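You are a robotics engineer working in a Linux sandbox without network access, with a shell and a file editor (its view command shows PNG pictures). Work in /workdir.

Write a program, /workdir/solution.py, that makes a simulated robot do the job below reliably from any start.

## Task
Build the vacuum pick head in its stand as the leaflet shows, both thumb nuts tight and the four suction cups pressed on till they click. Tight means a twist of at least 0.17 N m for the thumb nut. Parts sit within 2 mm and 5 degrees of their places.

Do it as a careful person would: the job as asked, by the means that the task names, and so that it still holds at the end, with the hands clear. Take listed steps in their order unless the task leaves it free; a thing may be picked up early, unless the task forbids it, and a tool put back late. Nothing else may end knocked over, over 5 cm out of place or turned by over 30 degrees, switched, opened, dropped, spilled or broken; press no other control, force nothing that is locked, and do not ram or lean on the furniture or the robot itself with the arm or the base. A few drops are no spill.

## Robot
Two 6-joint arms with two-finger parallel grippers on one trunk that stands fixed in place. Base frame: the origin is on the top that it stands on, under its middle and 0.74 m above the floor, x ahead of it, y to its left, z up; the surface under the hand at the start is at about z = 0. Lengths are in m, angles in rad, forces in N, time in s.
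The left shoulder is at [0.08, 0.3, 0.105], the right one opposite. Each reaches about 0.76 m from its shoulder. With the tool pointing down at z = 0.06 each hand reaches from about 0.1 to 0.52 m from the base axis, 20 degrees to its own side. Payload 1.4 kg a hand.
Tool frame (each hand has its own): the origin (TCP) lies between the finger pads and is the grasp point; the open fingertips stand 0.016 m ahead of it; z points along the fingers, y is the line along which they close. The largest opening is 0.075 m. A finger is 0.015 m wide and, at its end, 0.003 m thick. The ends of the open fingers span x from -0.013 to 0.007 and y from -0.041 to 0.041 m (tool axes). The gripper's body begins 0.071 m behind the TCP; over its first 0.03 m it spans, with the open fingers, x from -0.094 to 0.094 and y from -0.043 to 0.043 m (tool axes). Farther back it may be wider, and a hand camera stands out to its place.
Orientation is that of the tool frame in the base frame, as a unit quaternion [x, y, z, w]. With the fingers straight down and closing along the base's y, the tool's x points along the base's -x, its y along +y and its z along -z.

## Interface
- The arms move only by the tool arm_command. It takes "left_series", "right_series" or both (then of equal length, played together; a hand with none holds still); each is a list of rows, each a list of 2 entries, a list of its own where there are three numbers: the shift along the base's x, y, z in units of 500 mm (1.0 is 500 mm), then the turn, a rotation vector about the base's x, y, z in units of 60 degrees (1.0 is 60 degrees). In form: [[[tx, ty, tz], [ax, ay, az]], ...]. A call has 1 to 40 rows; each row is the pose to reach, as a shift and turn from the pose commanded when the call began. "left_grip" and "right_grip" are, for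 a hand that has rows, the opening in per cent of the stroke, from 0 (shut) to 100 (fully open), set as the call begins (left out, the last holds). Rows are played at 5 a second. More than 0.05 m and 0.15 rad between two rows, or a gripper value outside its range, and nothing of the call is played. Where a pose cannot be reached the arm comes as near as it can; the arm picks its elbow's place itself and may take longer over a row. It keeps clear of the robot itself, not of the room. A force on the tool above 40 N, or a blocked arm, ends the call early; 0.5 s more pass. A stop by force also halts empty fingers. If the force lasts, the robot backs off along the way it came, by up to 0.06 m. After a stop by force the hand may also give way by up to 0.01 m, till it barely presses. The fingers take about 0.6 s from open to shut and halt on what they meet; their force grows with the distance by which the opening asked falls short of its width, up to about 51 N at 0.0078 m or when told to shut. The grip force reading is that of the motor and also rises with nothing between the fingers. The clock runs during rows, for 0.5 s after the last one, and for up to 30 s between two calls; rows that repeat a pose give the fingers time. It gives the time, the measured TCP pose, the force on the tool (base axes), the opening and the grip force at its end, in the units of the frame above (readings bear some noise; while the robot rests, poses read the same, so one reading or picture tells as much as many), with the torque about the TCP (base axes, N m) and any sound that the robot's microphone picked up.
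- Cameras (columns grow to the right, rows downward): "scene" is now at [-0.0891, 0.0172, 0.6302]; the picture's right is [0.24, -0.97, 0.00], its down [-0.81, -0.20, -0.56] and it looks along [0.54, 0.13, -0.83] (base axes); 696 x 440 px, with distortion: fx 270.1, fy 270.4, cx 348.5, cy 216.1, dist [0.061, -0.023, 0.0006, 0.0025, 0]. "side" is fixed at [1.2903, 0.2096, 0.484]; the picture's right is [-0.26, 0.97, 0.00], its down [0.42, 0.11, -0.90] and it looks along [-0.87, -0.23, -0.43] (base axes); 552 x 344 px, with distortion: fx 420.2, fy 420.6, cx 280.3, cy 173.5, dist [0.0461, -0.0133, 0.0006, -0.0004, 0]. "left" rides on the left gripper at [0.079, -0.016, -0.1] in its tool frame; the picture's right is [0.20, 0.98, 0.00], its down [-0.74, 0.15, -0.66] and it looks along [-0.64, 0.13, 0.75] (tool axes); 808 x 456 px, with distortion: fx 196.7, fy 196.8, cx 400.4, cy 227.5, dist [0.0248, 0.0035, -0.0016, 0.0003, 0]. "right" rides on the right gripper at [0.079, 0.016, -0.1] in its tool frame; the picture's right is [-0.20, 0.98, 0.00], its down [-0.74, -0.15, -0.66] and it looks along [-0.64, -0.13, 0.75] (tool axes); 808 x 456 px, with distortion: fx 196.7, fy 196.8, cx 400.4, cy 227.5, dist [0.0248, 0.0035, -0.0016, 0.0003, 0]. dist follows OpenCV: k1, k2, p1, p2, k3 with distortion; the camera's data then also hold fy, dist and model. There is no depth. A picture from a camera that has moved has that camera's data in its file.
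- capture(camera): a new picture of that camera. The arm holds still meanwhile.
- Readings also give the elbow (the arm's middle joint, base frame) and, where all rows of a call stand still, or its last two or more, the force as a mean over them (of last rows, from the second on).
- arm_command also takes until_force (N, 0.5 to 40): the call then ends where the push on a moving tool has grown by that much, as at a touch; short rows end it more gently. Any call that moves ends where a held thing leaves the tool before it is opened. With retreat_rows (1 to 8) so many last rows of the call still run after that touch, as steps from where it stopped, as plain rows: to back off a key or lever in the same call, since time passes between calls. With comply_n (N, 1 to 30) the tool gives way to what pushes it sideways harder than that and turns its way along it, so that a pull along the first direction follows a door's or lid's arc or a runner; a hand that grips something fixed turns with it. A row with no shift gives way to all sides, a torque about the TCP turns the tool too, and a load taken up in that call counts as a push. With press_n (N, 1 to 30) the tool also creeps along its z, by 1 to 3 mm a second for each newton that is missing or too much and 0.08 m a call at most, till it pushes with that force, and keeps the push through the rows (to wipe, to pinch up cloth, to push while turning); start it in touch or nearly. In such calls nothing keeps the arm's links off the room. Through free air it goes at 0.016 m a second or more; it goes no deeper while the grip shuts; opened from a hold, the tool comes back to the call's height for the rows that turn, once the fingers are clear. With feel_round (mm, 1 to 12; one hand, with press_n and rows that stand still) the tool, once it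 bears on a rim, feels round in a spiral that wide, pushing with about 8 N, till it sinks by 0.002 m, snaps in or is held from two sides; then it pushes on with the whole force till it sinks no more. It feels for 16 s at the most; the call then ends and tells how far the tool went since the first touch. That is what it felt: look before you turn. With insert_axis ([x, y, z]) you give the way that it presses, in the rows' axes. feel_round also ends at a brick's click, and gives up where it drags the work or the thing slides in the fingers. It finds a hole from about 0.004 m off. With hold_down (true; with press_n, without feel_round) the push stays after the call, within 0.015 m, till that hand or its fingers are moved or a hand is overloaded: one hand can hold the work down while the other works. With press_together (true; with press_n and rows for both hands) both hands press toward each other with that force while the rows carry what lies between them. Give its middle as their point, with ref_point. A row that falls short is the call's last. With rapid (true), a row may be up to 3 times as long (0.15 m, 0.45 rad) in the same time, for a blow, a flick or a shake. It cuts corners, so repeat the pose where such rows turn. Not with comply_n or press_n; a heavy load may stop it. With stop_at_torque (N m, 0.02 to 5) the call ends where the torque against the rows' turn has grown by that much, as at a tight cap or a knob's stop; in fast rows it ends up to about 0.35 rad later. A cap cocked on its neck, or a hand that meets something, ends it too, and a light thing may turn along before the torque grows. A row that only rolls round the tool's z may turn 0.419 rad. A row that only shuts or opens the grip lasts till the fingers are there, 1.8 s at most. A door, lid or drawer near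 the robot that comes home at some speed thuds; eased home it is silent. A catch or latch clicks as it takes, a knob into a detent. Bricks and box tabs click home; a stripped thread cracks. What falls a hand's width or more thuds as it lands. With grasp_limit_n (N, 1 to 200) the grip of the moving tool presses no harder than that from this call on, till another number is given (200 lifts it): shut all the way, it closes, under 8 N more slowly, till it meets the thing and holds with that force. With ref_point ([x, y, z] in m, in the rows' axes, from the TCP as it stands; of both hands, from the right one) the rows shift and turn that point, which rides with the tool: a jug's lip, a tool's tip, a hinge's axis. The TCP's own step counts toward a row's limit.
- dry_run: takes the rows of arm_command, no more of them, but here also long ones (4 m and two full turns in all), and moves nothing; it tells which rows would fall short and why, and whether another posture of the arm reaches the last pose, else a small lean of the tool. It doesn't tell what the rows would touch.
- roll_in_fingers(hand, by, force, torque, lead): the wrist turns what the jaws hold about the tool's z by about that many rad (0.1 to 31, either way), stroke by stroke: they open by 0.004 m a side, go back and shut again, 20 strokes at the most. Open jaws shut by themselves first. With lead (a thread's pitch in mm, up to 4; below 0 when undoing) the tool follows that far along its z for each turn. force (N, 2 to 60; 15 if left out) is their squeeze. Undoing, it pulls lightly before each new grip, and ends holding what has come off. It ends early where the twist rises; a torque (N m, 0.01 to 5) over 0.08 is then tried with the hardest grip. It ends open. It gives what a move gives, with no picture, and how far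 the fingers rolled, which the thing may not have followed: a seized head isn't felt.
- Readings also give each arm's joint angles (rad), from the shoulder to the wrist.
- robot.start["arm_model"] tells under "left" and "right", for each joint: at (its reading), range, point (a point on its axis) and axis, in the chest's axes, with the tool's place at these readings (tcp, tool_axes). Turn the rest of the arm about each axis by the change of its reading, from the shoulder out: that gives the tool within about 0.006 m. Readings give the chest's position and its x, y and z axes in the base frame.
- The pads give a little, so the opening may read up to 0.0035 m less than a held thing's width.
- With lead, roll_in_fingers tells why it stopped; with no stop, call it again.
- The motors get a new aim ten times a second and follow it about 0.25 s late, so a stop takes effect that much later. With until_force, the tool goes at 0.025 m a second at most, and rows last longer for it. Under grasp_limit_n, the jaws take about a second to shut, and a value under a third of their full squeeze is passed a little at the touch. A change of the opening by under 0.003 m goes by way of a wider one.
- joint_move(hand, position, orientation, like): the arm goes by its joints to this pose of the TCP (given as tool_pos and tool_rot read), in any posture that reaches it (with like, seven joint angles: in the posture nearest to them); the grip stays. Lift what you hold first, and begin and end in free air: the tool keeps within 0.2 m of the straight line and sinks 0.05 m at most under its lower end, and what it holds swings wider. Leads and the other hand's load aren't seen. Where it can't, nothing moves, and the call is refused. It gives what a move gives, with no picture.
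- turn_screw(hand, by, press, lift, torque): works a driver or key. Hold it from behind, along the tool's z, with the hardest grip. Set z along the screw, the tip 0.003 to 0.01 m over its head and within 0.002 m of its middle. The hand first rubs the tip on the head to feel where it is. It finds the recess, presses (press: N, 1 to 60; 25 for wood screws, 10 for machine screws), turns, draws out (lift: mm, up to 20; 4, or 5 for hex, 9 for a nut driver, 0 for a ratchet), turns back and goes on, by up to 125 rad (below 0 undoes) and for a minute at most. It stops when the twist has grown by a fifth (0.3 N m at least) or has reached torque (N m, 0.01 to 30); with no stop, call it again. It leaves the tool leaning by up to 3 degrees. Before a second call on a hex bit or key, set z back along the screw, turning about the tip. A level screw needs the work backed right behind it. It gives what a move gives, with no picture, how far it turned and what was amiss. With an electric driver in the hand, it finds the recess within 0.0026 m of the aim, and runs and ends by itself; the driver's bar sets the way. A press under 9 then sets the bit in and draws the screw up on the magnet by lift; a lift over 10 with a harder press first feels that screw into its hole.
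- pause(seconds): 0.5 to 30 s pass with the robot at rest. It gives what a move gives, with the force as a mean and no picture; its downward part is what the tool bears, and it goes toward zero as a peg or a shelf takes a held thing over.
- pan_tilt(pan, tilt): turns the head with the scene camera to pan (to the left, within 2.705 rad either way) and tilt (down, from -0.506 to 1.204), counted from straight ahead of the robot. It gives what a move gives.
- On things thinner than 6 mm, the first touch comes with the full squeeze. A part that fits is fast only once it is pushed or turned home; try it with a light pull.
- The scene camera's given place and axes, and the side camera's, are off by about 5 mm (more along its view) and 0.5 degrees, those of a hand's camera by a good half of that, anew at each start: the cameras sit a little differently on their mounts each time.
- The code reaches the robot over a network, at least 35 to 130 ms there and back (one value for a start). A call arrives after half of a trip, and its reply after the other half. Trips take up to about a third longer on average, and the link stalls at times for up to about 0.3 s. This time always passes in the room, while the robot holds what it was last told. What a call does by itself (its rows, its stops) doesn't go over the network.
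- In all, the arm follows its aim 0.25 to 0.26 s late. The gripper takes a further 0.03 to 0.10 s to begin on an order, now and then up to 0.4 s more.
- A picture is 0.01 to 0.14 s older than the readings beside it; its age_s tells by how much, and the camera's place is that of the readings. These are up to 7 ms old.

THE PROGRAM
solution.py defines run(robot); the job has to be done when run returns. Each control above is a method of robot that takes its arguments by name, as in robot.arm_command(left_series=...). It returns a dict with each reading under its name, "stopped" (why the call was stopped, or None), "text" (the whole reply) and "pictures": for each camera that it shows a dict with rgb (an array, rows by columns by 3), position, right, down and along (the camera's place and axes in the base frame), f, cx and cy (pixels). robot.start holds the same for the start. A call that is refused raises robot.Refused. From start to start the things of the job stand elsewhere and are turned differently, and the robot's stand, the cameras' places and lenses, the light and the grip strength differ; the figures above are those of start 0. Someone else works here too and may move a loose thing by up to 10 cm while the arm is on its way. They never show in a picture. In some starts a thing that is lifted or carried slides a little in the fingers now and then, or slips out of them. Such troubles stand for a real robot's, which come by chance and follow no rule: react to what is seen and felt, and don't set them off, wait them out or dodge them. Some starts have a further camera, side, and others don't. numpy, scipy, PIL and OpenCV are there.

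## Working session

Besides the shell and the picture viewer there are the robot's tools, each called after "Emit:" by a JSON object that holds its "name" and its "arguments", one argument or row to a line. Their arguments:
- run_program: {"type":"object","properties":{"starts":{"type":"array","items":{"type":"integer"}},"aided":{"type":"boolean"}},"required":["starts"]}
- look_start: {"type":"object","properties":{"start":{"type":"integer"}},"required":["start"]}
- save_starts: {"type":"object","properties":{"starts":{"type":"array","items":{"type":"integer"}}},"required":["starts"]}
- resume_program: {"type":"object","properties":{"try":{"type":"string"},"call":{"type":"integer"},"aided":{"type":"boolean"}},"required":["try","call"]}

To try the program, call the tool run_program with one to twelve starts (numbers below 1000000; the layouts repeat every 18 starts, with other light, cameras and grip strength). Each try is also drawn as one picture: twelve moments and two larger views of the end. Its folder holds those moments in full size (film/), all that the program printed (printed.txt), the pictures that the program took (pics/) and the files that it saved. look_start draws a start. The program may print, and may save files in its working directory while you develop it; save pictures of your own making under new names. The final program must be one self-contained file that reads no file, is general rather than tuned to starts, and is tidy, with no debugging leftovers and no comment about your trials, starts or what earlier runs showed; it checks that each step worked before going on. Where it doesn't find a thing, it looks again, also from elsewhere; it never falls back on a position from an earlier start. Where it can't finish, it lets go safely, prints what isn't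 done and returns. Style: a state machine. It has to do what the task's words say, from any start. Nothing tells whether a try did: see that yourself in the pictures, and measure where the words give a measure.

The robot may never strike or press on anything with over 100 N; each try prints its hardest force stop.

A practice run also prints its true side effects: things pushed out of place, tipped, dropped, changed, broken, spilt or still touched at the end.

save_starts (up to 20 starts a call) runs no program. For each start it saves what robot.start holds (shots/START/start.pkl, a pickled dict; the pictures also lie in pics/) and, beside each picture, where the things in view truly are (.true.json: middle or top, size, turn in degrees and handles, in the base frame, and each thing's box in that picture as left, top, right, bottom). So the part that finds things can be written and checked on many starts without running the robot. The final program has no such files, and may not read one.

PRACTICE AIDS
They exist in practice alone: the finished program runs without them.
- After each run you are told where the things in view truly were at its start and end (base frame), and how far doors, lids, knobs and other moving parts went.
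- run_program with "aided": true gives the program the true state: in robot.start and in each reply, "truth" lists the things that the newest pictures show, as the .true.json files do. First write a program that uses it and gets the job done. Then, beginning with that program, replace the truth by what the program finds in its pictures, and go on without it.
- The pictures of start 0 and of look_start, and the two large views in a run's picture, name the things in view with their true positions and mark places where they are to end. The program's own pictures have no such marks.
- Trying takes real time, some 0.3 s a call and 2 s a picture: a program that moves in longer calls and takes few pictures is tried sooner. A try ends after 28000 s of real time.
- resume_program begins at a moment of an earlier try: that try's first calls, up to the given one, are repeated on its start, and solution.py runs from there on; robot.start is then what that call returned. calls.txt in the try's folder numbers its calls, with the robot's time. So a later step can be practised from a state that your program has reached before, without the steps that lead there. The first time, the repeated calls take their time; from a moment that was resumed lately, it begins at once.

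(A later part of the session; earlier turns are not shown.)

```bash
cd /workdir/dev; cat p_plan.py p_grasp.py
```

```text
# ---------------------------------------------------------------- clearances and ways

PARKED = {"left": np.array([-1.75, 0, 1.5, 1.3, np.pi / 2, 0]), "right": np.array([0, -0.7, 2.0, 1.3, np.pi / 2, 0])}
LOOKOUTS = [np.array([yaw, -0.35, 1.7, 1.48, np.pi / 2, 0]) for yaw in (0.1, 0.9)]
WALL_BEHIND_STAND = 0.515


class Room:
    """What one hand has to keep clear of, with the other arm where it is or else parked."""

    def __init__(self, hand, but=(), parked=False):
        world = hand.world
        self.hand, other = hand, world.other(hand)
        self.solids = world.solids(but)
        self.fixed = np.vstack([MAST_BALLS, *arm_balls(other.side, PARKED[other.side] if parked else other.q, other.width)])
        self.foot, self.offsets = hand.errors(None)
        self.wall = None
        if world.one("leaflet") and world.one("stand"):
            stand = world.one("stand").pose()
            back = stand[:3, 1] * np.sign(stand[:3, 1] @ (world.one("leaflet").pose() - stand)[:3, 3])
            self.wall = np.r_[back, 1], back @ stand[:3, 3] + WALL_BEHIND_STAND

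    def gaps_to_things(self, balls):
        gaps = balls[:, 2] - balls[:, 3]
        if self.wall:
            gaps = np.minimum(gaps, self.wall[1] - balls @ self.wall[0])
        for shape, back, size in self.solids:
            own = moved_balls(back, balls)
            near = np.linalg.norm(own[:, :3], axis=1) - own[:, 3] < size + 0.05
            if near.any():
                gaps[near] = np.minimum(gaps[near], shape.gaps(own[near]) - (0.025 if size > 0.2 else 0))
        return gaps

    def gaps(self, q, width, load=None, sway=0.0):
        """At these readings, the clearance of the fingertips and of the rest from the things, from the robot and from the shoulder.

        The gripper may sway by the given angle about its fingertips."""
        upper, fore, gripper = (moved_balls(self.foot, b) for b in arm_balls(self.hand.side, q + self.offsets, width))
        gripper[:, 3] += sway * np.linalg.norm(gripper[:, :3] - gripper[:2, :3].mean(0), axis=1)
        if load is not None:
            gripper = np.vstack([gripper, moved_balls(self.hand.pose_at(q), load)])
        moving = np.vstack([gripper, fore, upper[5:]])
        gaps = self.gaps_to_things(moving)
        own = min(gap_between(gripper, upper), gap_between(moving, self.fixed))
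        return np.array([gaps[:FINGERTIP_BALLS].min(), gaps[FINGERTIP_BALLS:].min(), own, gap_between(gripper, upper[:4])])

    def risk(self, q, width, sway=0.0):
        """A cost for how narrow things are at these readings, and for postures like those that have failed."""
        tips, rest, own, shoulder = self.gaps(q, width, sway=sway)
        if min(tips, rest) < 0.0005 or own < 0.012:
            return np.inf
        failed = sum(2 * np.exp(-(norm(q - other) / 0.35) ** 2) for other in self.hand.shunned)
        return 0.002 / (tips + 0.001) + 0.008 / (rest + 0.003) + 4 * np.exp(-min(own, shoulder - 0.028) / 0.015) + failed

    def way(self, start, goal, width, load=None):
        """Readings to pass on the way between two postures, or None."""
        ends = np.array([self.gaps(q, width, load) - 0.002 for q in (start, goal)])
        points = np.array([self.hand.pose_at(q)[:3, 3] for q in (start, goal)])
        rng = np.random.default_rng(1)

        def free(a, b, wanted):
            count = int(np.abs((b - a) * (1, 1, 1, 0.5, 0.4, 0.3)).max() / 0.02) + 2
            for q in rng.permutation(np.linspace(a, b, count)):
                away = np.maximum(np.linalg.norm(self.hand.pose_at(q)[:3, 3] - points, axis=1) - 0.01, 0)
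                needed = np.minimum(wanted, (ends + np.outer(away, (0.25, 0.25, 0.1, 0.1))).min(0))
                if (self.gaps(q, width, load) < needed).any():
                    return False
            return True

        def raised(q, angle):
            return np.clip(q + angle * np.array([0, -1, 0, 0.3, 0, 0]), LOW + 0.05, HIGH - 0.05)

        def lifted(q, height):
            above = self.hand.joints_to(shifted(self.hand.pose_at(q), height * UP), 0.03)
            return raised(q, 2.5 * height) if above is None else above

        routes = [[]] + [[up(start, a * size), up(goal, a * size)] for a in (1, 2, 4) for up, size in ((lifted, 0.03), (raised, 0.13))]
        for _ in range(100):
            middle = raised(start + rng.uniform(0, 1, 6) * (goal - start) + rng.normal(0, 0.25, 6), rng.uniform(0.1, 0.8))
            routes.append([lifted(start, rng.uniform(0, 0.1)), middle, lifted(goal, rng.uniform(0, 0.1))])
        for wanted in ((0.025, 0.025, 0.05, 0.065), (0.012, 0.012, 0.03, 0.05)):
            for route in routes:
                stops = [start, *route, goal]
                if all(free(a, b, wanted) for a, b in zip(stops, stops[1:])):
                    return stops[1:]
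        return None


def travel(hand, goal, width=None, pace=0.11):
    """Takes the hand, with what it holds, to these readings by a free way."""
    if goal is None:
        raise Trouble("a pose is out of reach")
    if not hand.aim_known:
        hand.take_command()
    hand.bound_for = goal
    stops = Room(hand).way(hand.q, goal, max(hand.width, width or 0), hand.load())
    if stops is None:
        raise Trouble("no free way")
    stops = np.array([hand.q, *stops])
    along = np.r_[0, np.cumsum(np.abs(np.diff(stops, axis=0) * (1.3, 1.3, 1.3, 0.9, 0.9, 0.9)).max(1) + 1e-9)]
    share = np.linspace(0, 1, int(1.25 * along[-1] / pace) + 3)[1:]
    eased = share - 0.15 * np.sin(2 * np.pi * share) * (np.abs(share - 0.5) / 0.5) ** 0.5 / 1.6
    path = np.column_stack([np.interp(eased * along[-1], along, column) for column in stops.T])
    hand.follow(list(path), hold=3, width=width)


def fold(hand, goal):
    """Takes the arm straight to a posture that is drawn in and high."""
    hand.follow(list(np.linspace(hand.q, goal, int(np.abs(goal - hand.q).max() / 0.1) + 2)[1:]), hold=3)


def park(hand):
    if np.abs(hand.q - PARKED[hand.side]).max() > 0.2:
        travel(hand, PARKED[hand.side])


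# ---------------------------------------------------------------- ways to hold the parts

SPARE_OPENING, NUT_OPENING, STROKE_ANGLE = 0.012, 0.034, 170 * DEG
LEAST_COST, SHIFT_COST, RELAY_COST = 0.55, 2.5, 1.0     # of being anywhere, of shifting a part on its rest and of setting it down
SLIDE = 30                                  # millimetres that a long part can be drawn along its rest
PITCHES = np.r_[-25:51:5, 53:69:3] * DEG
LIFT = {"bar": 0.04, "plate": 0.03, "stem": 0.036, "cup": 0.025, "nut": 0.025}      # how far a part is raised from its place
HOVER = {"bar": 0.042, "plate": 0.058, "stem": 0.03, "cup": 0.028, "nut": 0.025}     # how high it arrives over its seat


class Grasp:
    """A way to hold a part: where the fingertips pinch it (mm), and how the tool leans and turns on it.

    The pads lie flat on the part unless they are rolled, to pinch it across its diagonal; skewed, they only straddle it."""

    def __init__(self, at, width, pitch, yaw=None, roll=0.0, skew=0.0, cost=0.0):
        self.at, self.width, self.pitch, self.yaw = np.array(at) * MM, width * MM, pitch, yaw
        self.lean, self.square, self.cost = rot_z(skew) @ rot_x(roll) @ tool_axes(0, pitch), not (roll or skew), cost
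        self.tip = np.array([1.5 + 5 * np.sin(pitch), 0, 14]) * MM

    def tool(self, part_pose, heading=None):
        """The tool's pose on the part; on a round part it has the heading, in the base frame, that is given."""
        R = rot_z(heading - yaw_of(part_pose) if self.yaw is None else self.yaw) @ self.lean
        return part_pose @ pose(R, self.at - R @ self.tip)

    def above(self, tool, height, taking=False):
        """The tool's pose so high over the given one; a long part is approached and lifted along a slant."""
        return shifted(tool, height * (UP - 0.4 * tool[:3, 2] * (1, 1, 0) * (taking and self.yaw is not None)))


class Hold(Grasp):
    """A grasp with the part as it truly sits in the fingers."""

    def __init__(self, grasp, part):
        self.__dict__.update(grasp.__dict__, part=part)

    def tool(self, part_pose, heading=None):
        back = inverse(self.part.pose_on_parent())
        turn = 0.0 if heading is None else heading - heading_of(part_pose @ back)
        return part_pose @ pose(rot_z(turn)) @ back


def side_pinch(kind, x, depth, pitch, yaw, roll=0.0, skew=0.0, cost=0.0):
    """A pinch of the bar or the plate, with the fingertips so deep past its middle line."""
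    width, height = (36, BAR_HEIGHT) if kind == "bar" else (30, PLATE_HEIGHT)
    at = np.array([x, 0, height / 2]) - depth * (rot_z(yaw) @ rot_x(roll))[:, 2]
    across = (width * np.cos(roll) + height * abs(np.sin(roll))) / np.cos(skew) + 5 * abs(np.tan(skew))
    return Grasp(at, across, pitch, yaw, roll, skew, cost + abs(pitch - 10 * DEG) + abs(x) / 60)


@lru_cache(None)
def grasps_for(kind):
    """The ways to hold a part, the surest first; held far from its middle, a long part pivots in the fingers."""
    if kind in ROUND:
        height, width = {"stem": (15, 12), "cup": (8.5, 20), "nut": (6, 24)}[kind]
        grasps = [Grasp((0, 0, height), width, pitch, cost=1.5 * abs(pitch - 10 * DEG)) for pitch in PITCHES]
        return sorted(grasps, key=lambda grasp: grasp.cost)
    if kind == "bar":       # place along it, depth, roll and cost
        ways = [(x, depth, 0, (x / (34 + depth)) ** 6 + (6 - depth) / 6) for x in (0, 15, 25, 32, 40, 48) for depth in (6, 3, 1)]
        ways += [(x, 7, 31, 2.5) for x in (20, 30)]
    else:
        ways = [(x, 1, 0, (x / 55) ** 4) for x in (0, 20, 32, 44, 55, 66, 82, 92)] + [(x, 4, 15, 2) for x in (0, 25, 50)]
    grasps = [side_pinch(kind, x, depth, pitch, yaw, roll * DEG, cost=cost) for along, depth, lean, cost in ways
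              for x, roll, yaw, pitch in product({along, -along}, {lean, -lean}, (0, np.pi), PITCHES)]
    return sorted(grasps, key=lambda grasp: grasp.cost)


def strain_of(q):
    """A cost for a posture near the joints' limits, a straight elbow or a bent wrist."""
    return 0.03 / min((q - LOW).min(), (HIGH - q).min()) + 0.4 / (q[2] - 0.24) ** 2 + 0.1 * abs(q[5]) + 0.2 * abs(q[4] - np.pi / 2)


def headings_at(hand, point, step):
    out = point - base_of(hand.side)
    return np.arctan2(out[1], out[0]) + np.arange(-120, 121, step) * DEG


class Station:
    """A place where a hand takes or leaves a part, with the poses that the part may have there."""

    def __init__(self, hand, part, poses, taking):
        self.hand, self.part, self.poses, self.taking = hand, part, poses, taking
        self.room, self.lift = Room(hand, but=[part], parked=True), (LIFT if taking else HOVER)[part.kind]

    def options(self, grasp):
        """The postures in reach with this grasp, the most comfortable first."""
        options = []
        for part_pose, heading in product(self.poses, [None] if grasp.yaw is not None else headings_at(self.hand, self.poses[0][:3, 3], 10)):
            tool = grasp.tool(part_pose, heading)
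            low = self.hand.joints_to(tool, 0.04)
            high = None if low is None else self.hand.joints_to(grasp.above(tool, self.lift, self.taking), 0.04)
            if high is not None:
                options.append((max(strain_of(low), strain_of(high)), part_pose, heading, tool, low, high))
        return sorted(options, key=lambda option: option[0])

    def best(self, grasp, limit=np.inf):
        """The cost, part pose and heading of the best way to be here with this grasp."""
        best, opening = (np.inf, None, None), grasp.width + SPARE_OPENING
        for cost, part_pose, heading, tool, low, high in self.options(grasp):
            if cost + 0.3 > min(best[0], limit):
                break
            gaps = self.part.shape.gaps(moved_balls(inverse(part_pose) @ tool, gripper_balls(self.hand.side, grasp.width + 0.004)))
            body = gaps[2 * len(FINGER_BALLS):].min()
            if body < 0.0005 or gaps.min() < -0.001:
                continue
            cost, risk = cost + 2 * np.exp(-body / 0.012), self.room.risk(low, opening)
            if cost + risk < best[0]:
                best = min(best, (cost + max(risk, self.room.risk(high, opening)), part_pose, heading), key=lambda b: b[0])
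        return best


class Carry:
    """The best hand and grasp for taking a part, from where it is or from another pose, to one of some poses."""

    def __init__(self, world, part, goals, start=None, limit=np.inf):
        self.part, self.cost = part, limit
        for hand in world.hands.values():
            source = Station(hand, part, [part.pose() if start is None else start], True)
            target = Station(hand, part, goals, False)
            for grasp in grasps_for(part.kind):
                if grasp.cost + 2 * LEAST_COST > self.cost:
                    break
                taking, _, heading = source.best(grasp, self.cost - grasp.cost - LEAST_COST)
                cost = grasp.cost + taking
                cost += target.best(grasp, self.cost - cost)[0] if cost + LEAST_COST < self.cost else np.inf
                if cost < self.cost:
                    self.cost, self.hand, self.grasp, self.heading = cost, hand, grasp, heading

    def tool(self, height=0.0):
        """The tool's pose for taking the part, or so high over it."""
        return self.grasp.above(self.grasp.tool(self.part.pose(), self.heading), height, True)


class Shift(Carry):
    """The best way to make a long part easy to carry: to turn it on its rest by one end and to draw it nearer."""

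    def __init__(self, world, part, goals, limit):
        self.part, self.cost, self.heading, rest = part, limit, None, part.parent.pose()
        near = -np.sign(part.pose()[:3, 0] @ part.pose()[:3, 3])
        places, depth = ((60, 78, 92), 3) if part.kind == "bar" else ((55, 92), 1)
        for turn in np.array([0, -10, 10, -20, 20]) * DEG:
            turned = pose(rot_z(turn)) @ part.local
            drawn = turned @ place(near * SLIDE, 0)
            after = Carry(world, part, goals, rest @ drawn, self.cost).cost + SHIFT_COST + abs(turn)
            for hand in world.hands.values() if after < self.cost else ():
                first, *later = (Station(hand, part, [T], True) for T in (part.pose(), rest @ turned, rest @ drawn))
                for x, yaw, pitch in product(near * np.array(places), (0, np.pi), PITCHES):
                    pinch = side_pinch(part.kind, x, depth, pitch, yaw)
                    cost = after + 0.2 * sum(station.best(pinch)[0] for station in later)
                    for skew in np.sign(turn) * np.array([0, 12, 24, 36]) * DEG if cost < self.cost else ():
                        grasp = side_pinch(part.kind, x, depth, pitch, yaw, skew=skew)
                        total = cost + abs(skew) + 0.4 * first.best(grasp)[0]
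                        if total < self.cost:
                            self.cost, self.hand, self.grasp, self.pinch = total, hand, grasp, pinch
                            self.turned, self.drawn = turned, drawn


class Relay(Carry):
    """The best way to set a part down on a free spot of the table, from where it is easy to carry on."""

    def __init__(self, world, part, goals, limit):
        self.part, self.cost = part, limit
        spots = np.mgrid[0.16:0.4:0.04, -0.16:0.3:0.04, :1, :1].reshape(4, -1).T
        spots = spots[Room(world.hands["left"], but=[part]).gaps_to_things(spots + (0, 0, 0.05, 0)) > 0.045]
        for x, y, *_ in sorted(spots, key=lambda spot: norm(spot[:2] - (0.24, 0.5 * part.pose()[1, 3])))[:24:3]:
            stop = flat_pose(x, y, 0)
            after = Carry(world, part, goals, stop, self.cost - RELAY_COST).cost + RELAY_COST
            first = Carry(world, part, [stop], limit=self.cost - after + 2 * LEAST_COST)
            if first.cost + after - 2 * LEAST_COST < self.cost - 0.01:
                self.cost, self.stop = first.cost + after - 2 * LEAST_COST, stop
                self.hand, self.grasp, self.heading = first.hand, first.grasp, first.heading


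class Strokes:
    """The best hand, lean and range of headings for turning a nut on its stud."""

    def __init__(self, world, nut, seat):
        self.nut, self.worth = nut, 0.0
        for hand, pitch in product(world.hands.values(), np.r_[0:56:5] * DEG):
            grasp = Grasp((0, 0, min(7 + 6 * pitch, 11.5)), 24, pitch)
            room, run, ease = Room(hand, but=[nut], parked=True), [], np.cos(pitch)
            for heading in headings_at(hand, seat[:3, 3], 5) if STROKE_ANGLE * ease > 1.2 * self.worth else ():
                q = hand.joints_to(grasp.tool(seat, heading), 0.05)
                cost = np.inf if q is None or q[2] < 0.72 else strain_of(q) + room.risk(q, 0.028, 0.05)
                run = (run + [(heading, cost)])[-round(STROKE_ANGLE / (5 * DEG)) - 1:] if cost < 4 else []
                worth = (run[-1][0] - run[0][0]) * ease / (1 + 0.2 * np.mean([c for _, c in run])) if len(run) > 3 else 0
                if worth > self.worth:
                    self.worth, self.hand, self.grasp, self.first, self.last = worth, hand, grasp, run[-1][0], run[0][0]
                    self.easiest = min(run[3:], key=lambda item: item[1])[0]
        if not self.worth:
            raise Trouble("no hand can turn the nut")
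        room = Room(self.hand, but=[nut], parked=True)
        postures = (self.hand.joints_to(self.grasp.tool(seat, h)) for h in np.linspace(self.last, self.first, 12))
        self.lift = np.clip(0.016 - min(room.gaps(q, NUT_OPENING)[1] for q in postures if q is not None), 0.003, 0.01)

    def tool(self, heading, height=0.0):
        return shifted(self.grasp.tool(self.nut.pose(), heading), height * UP)

    def heading(self):
        return self.easiest + wrap(heading_of(self.hand.pose()) - self.easiest)

    def path(self, end, pace=0.125, lead=0.0, lift=0.0):
        """Readings for a swing round the nut to this heading, following a thread of this lead or else lifted on the way."""
        start = self.heading()
        headings = np.linspace(start, end, int(abs(end - start) / pace) + 2)
        tools = [self.tool(h, lift + lead * (h - start) / (2 * np.pi)) for h in headings]
        path = [self.hand.joints_to(tool, 0.0) for tool in (tools + [self.tool(end)] if lift else tools[1:])]
        if any(q is None for q in path):
            raise Trouble("a stroke is out of reach")
        return path
```

```bash
cd /workdir/dev; cat p_hand.py p_world.py
```

```text
# ---------------------------------------------------------------- moving a hand

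OFFSET_SPREAD = np.array([0.012, 0.012, 0.012, 0.03, 0.035, 0.06])      # of the motors' zeros
WANDER_SPREAD = np.array([0.0015, 0.0013, 0.0013, 0.004, 0.0025, 0.0025])   # of what changes with the posture
BACKLASH = np.array([0.002, 0, 0, 0, 0.002, 0.0025])
STIFFNESS = np.array([80.0, 80, 80, 10, 10, 10])
FRICTION = np.array([0.0048, 0.0055, 0.003, 0.0085, 0.0117, 0.0107])    # as the lag that overcomes it
LOADED_FRICTION = np.array([0.0017, 0.0017, 0.0018, 0.007, 0.007, 0.007])     # the same, for each N m
SCATTER = np.array([0.002, 0.003, 0.0045, 0.0035, 0.002, 0.002])        # of where a joint comes to rest
WIDEST_LEAD = 0.07          # an arm that rests much farther than this from its aim counts as blocked
JOINT_SETS = [np.flatnonzero(bits) for bits in np.mgrid[(slice(2),) * 6].reshape(6, -1).T[1:]]


class Trouble(Exception):
    """A step that didn't work."""


class Lag:
    """What has been learnt of each soft joint's bias and friction, beyond their usual values."""

    def __init__(self):
        self.state = np.zeros((6, 2))
        self.cov = np.tile(np.diag([0.003, 0.002]) ** 2, (6, 1, 1))

    def fade(self, keep):
        self.state *= keep
        self.cov = keep ** 2 * self.cov + (1 - keep ** 2) * Lag().cov

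    def learn(self, joint, direction, miss):
        row, cov = np.array([1, direction]), self.cov[joint]
        gain = cov @ row / (row @ cov @ row + SCATTER[joint] ** 2)
        self.state[joint] = np.clip(self.state[joint] + gain * np.clip(miss, -0.012, 0.012), (-0.02, -0.006), (0.02, 0.008))
        self.cov[joint] = cov - np.outer(gain, row @ cov)


class Hand:
    """One arm: where it truly is, and moves that make up for its soft joints."""

    def __init__(self, world, side):
        self.world, self.side, belief = world, side, world.belief
        self.foot_slot = belief.add(spread_of(3, 0.1, 2, 0.9))
        self.offset_slot, self.wander_slot = belief.add(OFFSET_SPREAD), belief.add(WANDER_SPREAD)
        self.mount_slot = belief.add(spread_of(2.3, 0.25))
        self.slots = np.r_[self.foot_slot, self.offset_slot, self.wander_slot, self.mount_slot]
        self.nominal_mount = camera_mount(side)
        self.q, self.slack = np.delete(world.reply[side + "_joint angles"], 2), np.zeros(6)
        self.aim, self.aim_known, self.lag = self.q.copy(), False, Lag()
        self.held, self.weight, self.bound_for, self.shunned = None, 0.0, None, []
        self.read(world.reply)

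    # Where it is.

    def read(self, reply):
        self.width, self.force = reply[self.side + "_width"], np.array(reply[self.side + "_contact_force"])
        self.moment = np.array(reply[self.side + "_moment"])
        q = np.delete(reply[self.side + "_joint angles"], 2)
        J = jacobian(self.side, q)[:3]
        miss = reply[self.side + "_tool_pos"] - forward(self.side, q)[:3, 3]
        self.set_joints(q + J.T @ np.linalg.solve(J @ J.T + 0.01 * np.eye(3), miss))

    def read_camera(self, view):
        q = joints_for(self.side, view.told @ inverse(self.nominal_mount), -0.1)
        if q is not None and np.abs(q - self.q).max() < 0.05:
            self.set_joints(q)

    def set_joints(self, q):
        step, belief = np.abs(q - self.q).max(), self.world.belief
        self.slack = np.clip(self.slack - (q - self.q), -BACKLASH, BACKLASH)
        belief.fade(self.wander_slot, np.exp(-step / 0.1), WANDER_SPREAD)
        belief.loosen(self.offset_slot, 0.3 * WANDER_SPREAD * np.sqrt(step))
        self.lag.fade(np.exp(-step / 1.5))
        self.q = q

    def errors(self, x):
        x = self.world.belief.x if x is None else x
        base = pose(p=base_of(self.side))
        return base @ small_pose(x[self.foot_slot]) @ inverse(base), x[self.offset_slot] + x[self.wander_slot]

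    def pose(self, x=None):
        foot, offsets = self.errors(x)
        return foot @ forward(self.side, self.q + self.slack + offsets)

    def pose_at(self, q):
        foot, offsets = self.errors(None)
        return foot @ forward(self.side, q + offsets)

    def joints_to(self, T, margin=0.02):
        """The readings at which the tool truly has this pose, or None."""
        foot, offsets = self.errors(None)
        q = joints_for(self.side, inverse(foot) @ T, margin - 0.1)
        if q is None or (q - offsets < LOW + margin).any() or (q - offsets > HIGH - margin).any() or q[2] < 0.3 + 2 * margin:
            return None
        return q - offsets

    def mount(self, x=None):
        return self.nominal_mount @ small_pose((self.world.belief.x if x is None else x)[self.mount_slot])

    def camera(self):
        return self.pose() @ self.mount()

    def load(self):
        """Balls that fill what the hand holds, in the tool's frame."""
        return None if self.held is None else moved_balls(self.held.pose_on_parent(), self.held.balls())

    def calibrate(self, view):
        """Finds how the camera sits on the gripper from the outline of the open fingers."""
        belief = self.world.belief
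        fit = Fit(view, [gripper_shape(self.width)], lambda x: [inverse(self.mount(x))], belief.x, belief.cov,
                  active=self.mount_slot)
        if fit.support()[0] > 0.7:
            belief.x, belief.cov = fit.x, fit.cov
        return fit.support()[0] > 0.7

    def slopes(self, point, q=None):
        """How a point of the tool shifts, and the tool turns, with each joint."""
        q = (self.q if q is None else q) + self.errors(None)[1]
        J, lever = jacobian(self.side, q), forward(self.side, q)[:3, :3] @ point
        return np.vstack([J[:3] + np.cross(J[3:].T, lever).T, J[3:]])

    def miss(self, T, points):
        """How far these points of the tool are from where they would be at pose T."""
        return apply(self.pose(), points) - apply(T, points)

    # How it moves.

    def leads(self, q, effort=None):
        """How far each aim must lead its joint to bear the load and give an effort, and to overcome friction."""
        torques = np.zeros(6) if effort is None else effort.copy()
        if self.weight:
            torques += self.weight * self.slopes(self.held.pose_on_parent()[:3, 3], q)[2]
        friction = FRICTION + LOADED_FRICTION * np.abs(torques + own_torques(self.side, q))
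        return torques / STIFFNESS + self.lag.state[:, 0], friction + self.lag.state[:, 1]

    def take_command(self):
        """Makes the pose that the arm is commanded to known exactly."""
        T = forward(self.side, self.aim)
        with suppress(self.world.robot.Refused):
            self.world.call("joint_move", hand=self.side, position=T[:3, 3].tolist(),
                            orientation=Rotation.from_matrix(T[:3, :3]).as_quat().tolist(), like=np.insert(self.aim, 2, 0).tolist())
            self.aim_known = True

    def rows(self, aims):
        start = forward(self.side, self.aim)
        steps = [difference(forward(self.side, aim), start) for aim in aims]
        return [[(s[:3] / 0.5).tolist(), (s[3:] / (60 * DEG)).tolist()] for s in steps]

    def send(self, aims, width=None, **options):
        """Plays these aims of the joints as rows; says whether they were played without the stop that was asked for."""
        fine, last = [], self.aim
        for aim in aims:
            aim = np.clip(aim, LOW + 0.005, HIGH - 0.005)
            aim[2] = max(aim[2], 0.27)
            step = difference(forward(self.side, aim), forward(self.side, last))
            count = int(max(norm(step[:3]) / 0.042, norm(step[3:]) / 0.14)) + 1
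            fine += list(np.linspace(last, aim, count + 1)[1:])
            last = aim
        if width is not None:
            options[self.side + "_grip"] = float(np.clip(100 * width / STROKE, 0, 100))
        for first in range(0, len(fine), 40):
            options[self.side + "_series"] = self.rows(fine[first:first + 40])
            reply = self.world.call("arm_command", **options)
            self.aim = fine[first:first + 40][-1]
            if reply["stopped"] or "out of reach" in reply["text"]:
                self.aim, self.aim_known = self.q + self.leads(self.q)[0], False
                if "torque grew" in reply["text"]:
                    return False
                raise Trouble(reply["stopped"] or "the arm can't get there")
        return True

    def follow(self, path, hold=2, learn=True, effort=None, **options):
        """Leads the joints along a path of readings, each aim ahead of its joint by the friction."""
        start, last, aims = self.q, self.q + self.slack, []
        bias, friction = self.leads(self.q, effort)
        direction = np.clip((self.aim - self.q - bias) / friction, -0.8, 0.8)
        travel, slack = np.zeros(6), self.slack
        for q in path:
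            step = q - last
            direction = np.clip(direction + step / 0.0005, -1, 1)
            travel = np.where(step * travel >= 0, travel + step, step)
            slack = np.clip(slack - step, -BACKLASH, BACKLASH)
            bias, friction = self.leads(q, effort)
            aims.append(q - slack + bias + friction * direction)
            last = q
        rests = aims[-1:] * hold
        if norm(difference(forward(self.side, aims[-1]), forward(self.side, last))[:3]) > WIDEST_LEAD:
            rests = [aims[-1], aims[-1] - 1.3 * friction * direction * (direction * bias > 0)]
        if not self.send(aims + rests, **options):
            return False
        for j in np.flatnonzero(np.abs(travel) > 0.0015) if learn else ():
            side = np.sign(travel[j])
            miss = aims[-1][j] - self.q[j] - bias[j] - friction[j] * side
            if (self.q[j] - start[j]) * side > 0.005 or miss * side > 0:
                self.lag.learn(j, side, miss)
        return True

    def line(self, T, speed=0.04):
        """Readings along the straight way to a true pose."""
        start = self.pose()
        way = difference(T, start)
        count = int(max(norm(way[:3]) / (0.2 * speed), norm(way[3:]) / 0.1)) + 1
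        path = [self.joints_to(pose(rot_of(t * way[3:]) @ start[:3, :3], start[:3, 3] + t * way[:3]), 0.0)
                for t in np.linspace(0, 1, count + 1)[1:]]
        if any(q is None for q in path):
            raise Trouble("a pose is out of reach")
        return path

    def move(self, T, speed=0.04, **options):
        return self.follow(self.line(T, speed), **options)

    def rise(self, height):
        """Goes straight up by this height; where the tool can't keep its lean on the way, the lean gives."""
        try:
            path = self.line(shifted(self.pose(), height * UP))
        except Trouble:
            step = np.linalg.pinv(self.slopes(np.zeros(3))[:3]) @ (height * UP)
            path = list(np.linspace(self.q, self.q + step, 7)[1:])
        self.follow(path)

    def nudge(self, T, points, height=0.4, lever=0.04, **options):
        """A short move towards pose T by just those joints that bring these points of the tool nearest to their places.

        An error in height counts by the given share, and one in angle as if at the lever's end."""
        weights = np.tile([1, 1, height], len(points)) / np.sqrt(len(points))
        slopes = [self.slopes(point) for point in points]
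        A = np.vstack([weights[:, None] * np.vstack([J[:3] for J in slopes]), lever * slopes[0][3:]])
        wanted = np.r_[-weights * self.miss(T, points).ravel(), lever * difference(T, self.pose())[3:]]
        scatter, options_left = ((A * SCATTER) ** 2).sum(0), []
        for joints in JOINT_SETS:
            step = np.zeros(6)
            step[joints] = np.linalg.solve(A[:, joints].T @ A[:, joints] + 0.0003 * np.eye(len(joints)), A[:, joints].T @ wanted)
            options_left.append((norm(A @ step - wanted) ** 2 + 0.6 * scatter[joints].sum(), step))
        step = min(options_left, key=lambda option: option[0])[1]
        return self.follow([self.q + self.slack + step], hold=1, **options)

    def off(self, T, points, height=0.4):
        return np.linalg.norm(self.miss(T, points) * (1, 1, height), axis=1).max()

    def settle(self, T, points, tolerance, tries=5, height=0.4):
        """Moves in free air till these points of the tool are within the tolerance of their places at pose T."""
        for _ in range(tries):
            if self.off(T, points, height) < tolerance:
                return True
            self.nudge(T, points, height)
        return self.off(T, points, height) < tolerance

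    def relax(self):
        """Takes away whatever effort the arm makes."""
        self.follow([self.q + self.slack], hold=0, learn=False)

    def grip(self, width, force=200, rows=2):
        self.send([self.aim] * rows, width, grasp_limit_n=force)

# ---------------------------------------------------------------- what is believed about the world

def spread_of(shift, turn, height=None, tilt=None):
    """Standard deviations of a pose's six errors, from millimetres and degrees."""
    height, tilt = shift if height is None else height, turn if tilt is None else tilt
    return np.array([shift * MM, shift * MM, height * MM, tilt * DEG, tilt * DEG, turn * DEG])


class Belief:
    """Mean and covariance of all the small errors: those of the arms, the cameras and the things' places."""

    def __init__(self):
        self.x, self.cov = np.zeros(0), np.zeros((0, 0))

    def add(self, spread):
        slot = len(self.x) + np.arange(len(spread))
        self.x, self.cov = np.pad(self.x, (0, len(spread))), np.pad(self.cov, (0, len(spread)))
        self.loosen(slot, spread)
        return slot

    def loosen(self, slot, spread):
        self.cov[slot, slot] += np.square(spread)

    def tie(self, slot, source, slopes):
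        """Adds to these errors what is still unknown of the source's errors, by the given slopes."""
        self.cov[slot, :] += slopes @ self.cov[source, :]
        self.cov[:, slot] += self.cov[:, source] @ slopes.T

    def fade(self, slot, keep, spread):
        """Keeps only this share of what is known of these errors, whose usual size is the spread."""
        self.x[slot] *= keep
        self.cov[slot, :] *= keep
        self.cov[:, slot] *= keep
        self.loosen(slot, np.sqrt(1 - keep ** 2) * np.asarray(spread))


class Thing:
    """A thing that stands on the table (no parent), lies on another thing or is held by a hand."""

    def __init__(self, belief, kind, parent, local, spread):
        self.belief, self.kind, self.slot = belief, kind, belief.add(np.zeros(6))
        self.put(parent, local, spread)

    @property
    def shape(self):
        return SHAPES[self.kind]

    def put(self, parent, local, spread):
        self.parent, self.local = parent, local
        self.belief.fade(self.slot, 0, spread)

    def pose_on_parent(self, x=None):
        return self.local @ small_pose((self.belief.x if x is None else x)[self.slot])

    def pose(self, x=None):
        local = self.pose_on_parent(x)
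        return local if self.parent is None else self.parent.pose(x) @ local

    def doubt(self, amount, sideways=0.3):
        """Allows for the thing having shifted by about so many millimetres, in the ways that are open to it.

        In the fingers it slides up or down, and sideways only by the given share of that."""
        if isinstance(self.parent, Hand):
            pads = inverse(self.pose_on_parent()) @ pose(p=(2 * MM, 0, 6 * MM))
            ways = np.block([[pads[:3, :3], np.cross(pads[:3, 3], pads[:3, :3].T).T], [np.zeros((3, 3)), pads[:3, :3]]])
            ways = ways * amount * np.r_[np.array([sideways, 0.2, sideways]) * MM, np.array([0.4, PIVOTS[self.kind], 0.4]) * DEG]
            self.belief.cov[np.ix_(self.slot, self.slot)] += ways @ ways.T
            self.belief.loosen(self.slot[2:3], [amount * MM * np.sqrt(1 - sideways ** 2)])
        else:
            self.belief.loosen(self.slot, amount * spread_of(1, 0.5 * (self.kind not in ROUND), 0, 0))

    def doubt_widely(self, amount):
        """The same for what it lies on, and for a long part also on its rest."""
        self.root().doubt(amount, 0.4)
        if isinstance(self.parent, Thing) and self.parent.kind.endswith("rest"):
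            self.doubt(amount / 2)

    def root(self):
        return self.parent.root() if isinstance(self.parent, Thing) else self

    def balls(self):
        """Balls that fill the thing, in its own frame."""
        balls = [(x, y, z, r) for x, y, z0, z1, r in self.shape.cylinders for z in np.linspace(min(z0 + r, z1), max(z1 - r, z0), 3)]
        for lo, hi in self.shape.boxes:
            r = min(hi - lo) / 2
            balls += [(x, y, lo[2] + r, r) for x in np.linspace(lo[0] + r, hi[0] - r, 12) for y in (lo[1] + r, hi[1] - r)]
        return np.array(balls)


class World:
    """The things and the hands, and what the pictures tell about their places."""

    def __init__(self, robot):
        self.robot, self.belief, self.things = robot, Belief(), []
        self.reply, self.heard = robot.start, ""
        self.head_slot = self.belief.add(spread_of(5, 0.5, 8))
        self.hands = {side: Hand(self, side) for side in SIDE}

    def all(self, kind):
        return [thing for thing in self.things if thing.kind == kind]

    def one(self, kind):
        return next(iter(self.all(kind)), None)

    def add(self, kind, parent, local, spread):
        self.things.append(Thing(self.belief, kind, parent, local, spread))
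        return self.things[-1]

    def loads(self, thing):
        return [load for load in self.things if load.parent is thing]

    def other(self, hand):
        return self.hands["left" if hand.side == "right" else "right"]

    def call(self, name, **arguments):
        self.reply = getattr(self.robot, name)(**arguments)
        self.heard += str(self.reply.get("heard") or "")
        for hand in self.hands.values():
            hand.read(self.reply)
        return self.reply

    def view(self, camera):
        return View(self.robot.capture(camera=camera)["pictures"][camera])

    def hide_robot(self, view, camera, but=None):
        balls = [MAST_BALLS]
        for hand in self.hands.values():
            balls += arm_balls(hand.side, hand.q, hand.width)[:1 if hand is but else 3]
        view.hide_balls(moved_balls(inverse(camera), np.vstack(balls)))

    def hand_view(self, hand):
        view = self.view(hand.side)
        hand.read_camera(view)
        self.hide_robot(view, hand.camera(), but=hand)
        return view

    def overview(self, hand=None):
        """A new picture of the table, by the head's camera or a hand's."""
        if hand is None:
            view = self.view("scene")
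            self.hide_robot(view, view.told)
            return Overview(view, lambda x: view.told @ small_pose(x[self.head_slot]), self.head_slot, self.belief.x)
        view = self.hand_view(hand)
        view.hide_balls(moved_balls(inverse(hand.mount()), gripper_balls(hand.side, hand.width)))
        return Overview(view, lambda x: hand.pose(x) @ hand.mount(x), hand.slots, self.belief.x)

    def look(self, hand, *things, doubt=4):
        """Takes a picture with the hand's camera, corrects the belief by it and says whether it shows the first thing.

        Where the outline of one of the things is found only in part, it is sought farther off too."""
        view, belief, cov = self.hand_view(hand), self.belief, self.belief.cov
        sight = Sight(self, hand, view)
        for thing in things if doubt else ():
            if sight.support(thing) < (0.62 if thing.kind in ROUND and thing.parent is hand else 0.8):
                narrow, belief.cov = belief.cov, belief.cov.copy()
                thing.doubt_widely(doubt)
                wider = Sight(self, hand, view)
                if wider.support(thing) > sight.support(thing) + 0.12 and wider.fit.support()[0] > sight.fit.support()[0] - 0.03:
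                    sight = wider
                else:
                    belief.cov = narrow
        self.sight, belief.cov = sight, cov
        shown = sight.support(things[0]) > (0.5 if things[0].kind == "stem" else 0.58)
        if shown and sight.fit.support()[0] > 0.45:
            belief.x, belief.cov = sight.fit.x, sight.fit.cov
        return shown

    def solids(self, but=()):
        """The things that stand still, for working out clearances."""
        return [(thing.shape, inverse(thing.pose()), SIZES.get(thing.kind, 0.15))
                for thing in self.things if thing not in but and not isinstance(thing.parent, Hand)]


class Sight:
    """One picture of a hand's camera, fitted to the things near it."""

    def __init__(self, world, hand, view):
        self.view, belief = view, world.belief
        eye = hand.camera()[:3, 3]
        things = self.things = [t for t in world.things if norm(t.pose()[:3, 3] - eye) < 0.5 and t.parent is not world.other(hand)]
        shapes = [thing.shape for thing in self.things] + [gripper_shape(hand.width)]
        used = [k for k, thing in enumerate(self.things) if thing.kind != "leaflet"]
        groups = [world.things.index(thing.root()) for thing in self.things] + [-1]
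        slots = [hand.slots]
        for thing in self.things:
            while isinstance(thing, Thing):
                slots.append(thing.slot)
                thing = thing.parent

        def poses_of(x):
            tool = inverse(hand.mount(x))
            known = {hand: tool, None: tool @ inverse(hand.pose(x))}

            def seen(thing):
                if thing not in known:
                    known[thing] = seen(thing.parent) @ thing.pose_on_parent(x)
                return known[thing]
            return [seen(thing) for thing in things] + [tool]

        self.fit = Fit(view, shapes, poses_of, belief.x, belief.cov, used, groups, np.unique(np.concatenate(slots)))

    def support(self, thing):
        """The share of this thing's outline that was found."""
        return self.fit.support([k for k, other in enumerate(self.things) if other is thing])[0]
```

```bash
cd /workdir/dev; sed -n 1,300p p_job.py
```

```text
# ---------------------------------------------------------------- the job

SEARCH_ORDER = ("leaflet", "stand", "plate rest", "board", "block", "bar rest", "nut", "nut")
NEEDED = {"bar": 1, "stem": 4, "plate": 1, "nut": 2, "cup": 4}
GRIP = {"bar": 200, "plate": 200, "stem": 30, "cup": 25, "nut": 30}                 # newtons
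ENTRY = {"bar": 10, "plate": 42, "stem": SPIGOT, "cup": 10, "nut": 7}               # how high over its seat a part first meets it
HOME = {"bar": 4, "plate": 4, "stem": 5, "cup": 7, "nut": 3}                        # and under what height it is in
LEADING = {"bar": [(-90, 0, 0), (90, 0, 0)], "plate": [(-60, 0, 0), (60, 0, 0)],    # the points of it that have to line up
           "stem": [(0, 0, -SPIGOT)], "cup": [(0, 0, 0)], "nut": [(0, 0, 0)]}
PLAY = {"bar": 1.6, "plate": 1.4, "stem": 1.1, "cup": 1.4, "nut": 1.1}                # how far off it still finds its way in
PLATE_TOP = BAR_HEIGHT + FLANGE + PLATE_HEIGHT
TIGHT = 0.26                # N m, with a margin over what the task asks for
MOST_TROUBLES = 9           # at any one step


class Seat:
    """A place for a part on another thing, or on the table."""

    def __init__(self, parent, local):
        self.parent, self.local = parent, local
        self.final = parent is not None and parent.root().kind == "stand"

    def pose(self):
        return self.local if self.parent is None else self.parent.pose() @ self.local

    def turned(self):
        return Seat(self.parent, self.local @ pose(rot_z(np.pi)))


class Job:
    """The state machine: each state is a method that returns the name of the next."""

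    def __init__(self, robot):
        self.world = World(robot)
        self.seated, self.run_down, self.tight, self.shifted, self.troubles = [], [], [], [], 0
        self.hand = self.part = self.carry = self.hold = self.source = self.seat = self.heading = self.strokes = None
        self.spot, self.pushes, self.scouted = np.zeros(3), [], []

    def step(self, state):
        try:
            return getattr(self, state)()
        except (Trouble, self.world.robot.Refused) as trouble:
            print(f"{state}: {trouble}")
            self.troubles += 1
            return "recover" if self.troubles <= MOST_TROUBLES else "give_up"

    def advance(self, done):
        """Notes that a step has been done with the present part."""
        done.append(self.part)
        self.troubles = 0
        for hand in self.world.hands.values():
            hand.shunned = []

    # Finding the things.

    def prepare(self):
        world = self.world
        for hand in world.hands.values():
            hand.calibrate(world.view(hand.side))
        for hand in world.hands.values():
            hand.take_command()
            fold(hand, np.r_[hand.q[0], PARKED["right"][1:]])
        fold(world.hands["left"], PARKED["left"])
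        world.call("pan_tilt", pan=0.15, tilt=1.03)
        return "survey"

    def overviews(self):
        """Pictures of the table: by the head, and then by each hand from on high."""
        world = self.world
        for hand in world.hands.values():
            park(hand)
        yield world.overview()
        for hand, posture in product(world.hands.values(), LOOKOUTS):
            with suppress(Trouble):
                park(world.other(hand))
                travel(hand, posture, STROKE)
                yield world.overview(hand)

    def cover(self, overview, root):
        for thing in self.world.things:
            if thing.root() is root:
                overview.cover(thing.shape, thing.pose())

    def find(self, overview, kind, thing):
        """Seeks a thing of this kind, which is new or else may have been moved; says whether it was found."""
        world = self.world
        loads = LOADS[kind] if thing is None else [(load.kind, load.pose_on_parent()) for load in world.loads(thing)]
        sure, T = overview.find(kind, loads, None if thing is None or kind == "nut" else thing.pose())
        print(" ", kind, round(sure, 2), T[:2, 3], round(yaw_of(T) / DEG))
        if sure < SURE:
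            return False
        if thing is None:
            thing = world.add(kind, None, T, np.zeros(6))
            for load, local in loads:
                world.add(load, thing, local, spread_of(0.3, 0.3 * (load not in ROUND), 0, 0))
        thing.put(None, T, spread_of(4, 1.0 * (kind != "nut"), 0, 0))
        world.belief.tie(thing.slot, overview.slots, overview.slopes(T, world.belief.x))
        self.cover(overview, thing)
        return True

    def survey(self):
        """Finds whatever is still needed and hasn't been found, or may have been moved."""
        world, sought = self.world, []
        for k, kind in enumerate(SEARCH_ORDER):
            thing = (world.all(kind) + [None, None])[SEARCH_ORDER[:k].count(kind)]
            if thing is None or thing.root().kind not in ("stand", "leaflet") and (kind == "nut" or world.loads(thing)):
                sought.append((kind, thing))
        for overview in self.overviews():
            for thing in world.things:
                if thing.parent is None and (thing.kind, thing) not in sought:
                    self.cover(overview, thing)
            sought = [(kind, thing) for kind, thing in sought if not self.find(overview, kind, thing)]
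            if not sought:
                return "choose"
        if any(thing is None for _, thing in sought):
            raise Trouble("not found: " + ", ".join(kind for kind, _ in sought))
        return "choose"

    def scout(self):
        """Takes the hand's measure of the stand, before the hand has to pass close by it."""
        hand, stand = self.hand, self.world.one("stand")
        point, room = stand.pose()[:3, 3], Room(hand, parked=True)
        for back in (0, 0.1, 0.2):
            postures = [hand.joints_to(pose(tool_axes(heading, pitch * DEG), point + height * UP - back * rot_z(heading)[:, 0]), 0.04)
                        for heading in headings_at(hand, point, 30)[3:6] for pitch, height in product((10, 25, 40), (0.13, 0.16))]
            postures = [q for q in postures if q is not None and room.risk(q, STROKE) < 2]
            if postures:
                break
        park(self.world.other(hand))
        travel(hand, min(postures, key=lambda q: strain_of(q) + room.risk(q, STROKE), default=None))
        self.see(stand, doubt=12)
        self.scouted.append(hand)
        return "choose"

    # Deciding what comes next.

    def done(self, kind):
        return [part for part in self.seated if part.kind == kind]

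    def free_places(self, kind, places, height):
        """The seats along the bar that have no such part yet, the farthest from the robot first."""
        bar = self.world.one("bar")
        seats = [Seat(bar, place(x, height)) for x in places]
        seats = [s for s in seats if all(norm((part.pose() - s.pose())[:2, 3]) > 0.01 for part in self.done(kind))]
        return sorted(seats, key=lambda seat: -norm(seat.pose()[:2, 3] - (0, -0.1)))

    def choose(self):
        """The leaflet's order; the plate rocks on the stems, so both nuts are run down before either is tightened."""
        world, nuts, self.hand = self.world, self.done("nut"), None
        if not self.done("bar"):
            return self.plan("bar", Seat(world.one("stand"), place(0, POCKET_FLOOR)))
        if len(self.done("stem")) < 4:
            return self.plan("stem", self.free_places("stem", HOLES, BAR_HEIGHT)[0])
        if not self.done("plate"):
            return self.plan("plate", Seat(world.one("bar"), place(0, BAR_HEIGHT + FLANGE)))
        waiting = [nut for nut in nuts if nut not in self.run_down]
        if not waiting and len(nuts) < 2:
            return self.plan("nut", self.free_places("nut", STUDS, PLATE_TOP + THREAD_START)[-1])
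        if len(self.tight) < 2:
            self.part = (waiting or [nut for nut in nuts if nut not in self.tight])[-1]
            return "reach_nut"
        if len(self.done("cup")) < 4:
            return self.plan("cup", self.free_places("cup", HOLES, BAR_HEIGHT + STEM_BODY)[0])
        return "finish"

    def plan(self, kind, seat):
        """Picks the part of this kind that is easiest to carry to the seat; one that lies askew on the stand goes first."""
        goals = [seat.pose()] if kind in ROUND else [seat.pose(), seat.turned().pose()]
        parts, carries = [part for part in self.world.all(kind) if part not in self.seated], []
        for part in [part for part in parts if part.root().kind == "stand"] or parts:
            if all(carry.cost > 3 for carry in carries):
                carries.append(Carry(self.world, part, goals))
                if kind not in ROUND and part.root().kind.endswith("rest") and part not in self.shifted and carries[0].cost > 5:
                    carries.append(Shift(self.world, part, goals, carries[0].cost))
        carry = min(carries, key=lambda c: c.cost, default=None)
        if carry is not None and kind in ("nut", "cup") and carry.cost > 5 and carry.part not in self.shifted:
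            relay = Relay(self.world, carry.part, goals, carry.cost)
            if relay.cost < carry.cost:
                carry, seat = relay, Seat(None, relay.stop)
        if carry is None or carry.cost == np.inf:
            raise Trouble(f"no hand can carry the {kind}")
        self.carry, self.hand, self.part, self.seat = carry, carry.hand, carry.part, seat
        g = carry.grasp
        print("carry", kind, carry.hand.side, round(carry.cost, 2), (g.at / MM).round(), round(g.pitch / DEG), round(g.cost, 1), g.square, type(carry).__name__, round(carries[0].cost, 1))
        return "approach" if self.hand in self.scouted else "scout"

    # Taking a part.

    def see(self, *things, doubt=4):
        if not self.world.look(self.hand, *things, doubt=doubt):
            raise Trouble(f"the {things[0].kind} isn't where it was thought to be")

    def line_up(self, thing, goal, points, tolerance):
        """Looks and corrects till these points of the tool are at their places at the goal."""
        hand = self.hand
        for _ in range(3):
            self.see(thing)
            near = hand.off(goal(), points) < 2.5 * tolerance
            if hand.settle(goal(), points, tolerance, 3) and near:
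                return
        if hand.off(goal(), points) > tolerance + 0.0015:
            raise Trouble("the hand doesn't come to its place")

    def pinch(self, width, force, rows=4):
        self.hand.grip(0, force, rows)
        if not width - 0.005 < self.hand.width < width + 0.004:
            raise Trouble("the fingers don't hold the part as they should")

    def approach(self):
        world, hand, part, carry = self.world, self.hand, self.part, self.carry
        grasp, lift, opening = carry.grasp, LIFT[part.kind], carry.grasp.width + SPARE_OPENING
        park(world.other(hand))
        high = hand.joints_to(carry.tool(0.065), 0.04)
        clear = high is not None and Room(hand).risk(high, opening) < 1.5
        travel(hand, high if clear else hand.joints_to(carry.tool(lift)), opening)
        if part.root().kind != "stand":
            part.root().doubt(2)
        self.see(part, doubt=12)
        if clear:
            hand.move(carry.tool(lift - 0.003), 0.06)
            self.see(part)
        hand.settle(carry.tool(lift - 0.006), [grasp.tip], 0.002, 2)
        hand.move(carry.tool(0.001))
        self.line_up(part, carry.tool, [grasp.tip], 0.0012)
        return "shift" if isinstance(carry, Shift) else "take"

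    def drag(self, tool, force):
        """Moves the hand to this pose, with a force for the friction of what it moves along."""
        hand = self.hand
        way = (tool - hand.pose())[:3, 3] * (1, 1, 0)
        hand.move(tool, 0.02, learn=False, effort=force * (way / norm(way) + 0.5 * UP * (hand.width < self.carry.pinch.width + 0.004))
                  @ hand.slopes(self.carry.pinch.tip)[:3])

    def shift(self):
        """Turns the part with the open fingers, then pinches its end and draws it nearer."""
        hand, part, shift, rest = self.hand, self.part, self.carry, self.part.parent
        self.shifted.append(part)
        if not np.allclose(shift.turned, part.local):
            self.drag(shift.pinch.tool(rest.pose() @ shift.turned), 0.2 * WEIGHTS[part.kind])
        self.pinch(shift.pinch.width, 20)
        self.drag(shift.pinch.tool(rest.pose() @ shift.drawn), 0.4 * WEIGHTS[part.kind])
        hand.relax()
        hand.grip(shift.pinch.width + SPARE_OPENING)
        local = inverse(rest.pose()) @ hand.pose() @ inverse(shift.pinch.tool(pose()))
        part.put(rest, flat_pose(*local[:2, 3], yaw_of(local), part.local[2, 3]), spread_of(4, 3, 0, 0))
        rest.doubt(3)
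        hand.move(shift.pinch.above(hand.pose(), LIFT[part.kind], True))
        self.see(part, rest, doubt=12)
        return "choose"

    def take(self):
        hand, part, grasp = self.hand, self.part, self.carry.grasp
        self.pinch(grasp.width, GRIP[part.kind])
        self.world.look(hand, part, doubt=0)
        if part.root().kind != "stand":
            self.source = Seat(part.parent, part.pose_on_parent())
        self.attach()
        hand.move(grasp.above(hand.pose(), LIFT[part.kind], True))
        part.doubt(0.5)
        self.see(part)
        return "bring"

    def attach(self):
        """The part now goes with the hand; the pads have drawn it to their middle and, lying flat, squared it."""
        hand, part, grasp = self.hand, self.part, self.carry.grasp
        local = inverse(hand.pose()) @ part.pose()
        across = np.array([0, 1.0, 0]) - local[1, 2] * local[:3, 2] if part.kind in ROUND else local[:3, 1] * np.sign(local[1, 1])
        R = rot_of(np.cross(across / norm(across), (0, 1, 0)) * grasp.square) @ local[:3, :3]
        part.put(hand, pose(R, apply(local, grasp.at) * (1, 0, 1) - R @ grasp.at), spread_of(1.5, 4) * (not grasp.square))
        part.doubt(1, 1.0)
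        hand.held, hand.weight, self.hold = part, WEIGHTS[part.kind], Hold(grasp, part)

    # Putting it in its seat.

    def goal(self, height=0.0):
        """The tool's pose that has the held part so high over its seat."""
        return shifted(self.hold.tool(self.seat.pose(), self.heading), self.spot + height * UP)

    def points(self):
        return apply(self.part.pose_on_parent(), np.array(LEADING[self.part.kind]) * MM)

    def heights(self):
        return self.hand.miss(self.goal(), self.points())[:, 2]

    def bring(self):
        hand, part, seat = self.hand, self.part, self.seat
        poses = [seat.pose()] if part.kind in ROUND else [seat.pose(), seat.turned().pose()]
        cost, best, self.heading = Station(hand, part, poses, False).best(self.hold)
        if cost == np.inf:
            raise Trouble(f"the {part.kind} can't be brought to its seat as it is held")
        self.seat, self.spot = seat if best is poses[0] else seat.turned(), np.zeros(3)
        if seat.final and part.kind not in ROUND:
            self.peek()
        travel(hand, hand.joints_to(self.goal(HOVER[part.kind])))
        part.doubt(0.5)
        if seat.final and seat.parent.kind == "bar":
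            seat.parent.doubt(0.4)
        self.see(part, *[seat.parent.root()] if seat.parent else ())
        hand.settle(self.goal(HOVER[part.kind] - 0.004), self.points(), 0.006, 2)
```

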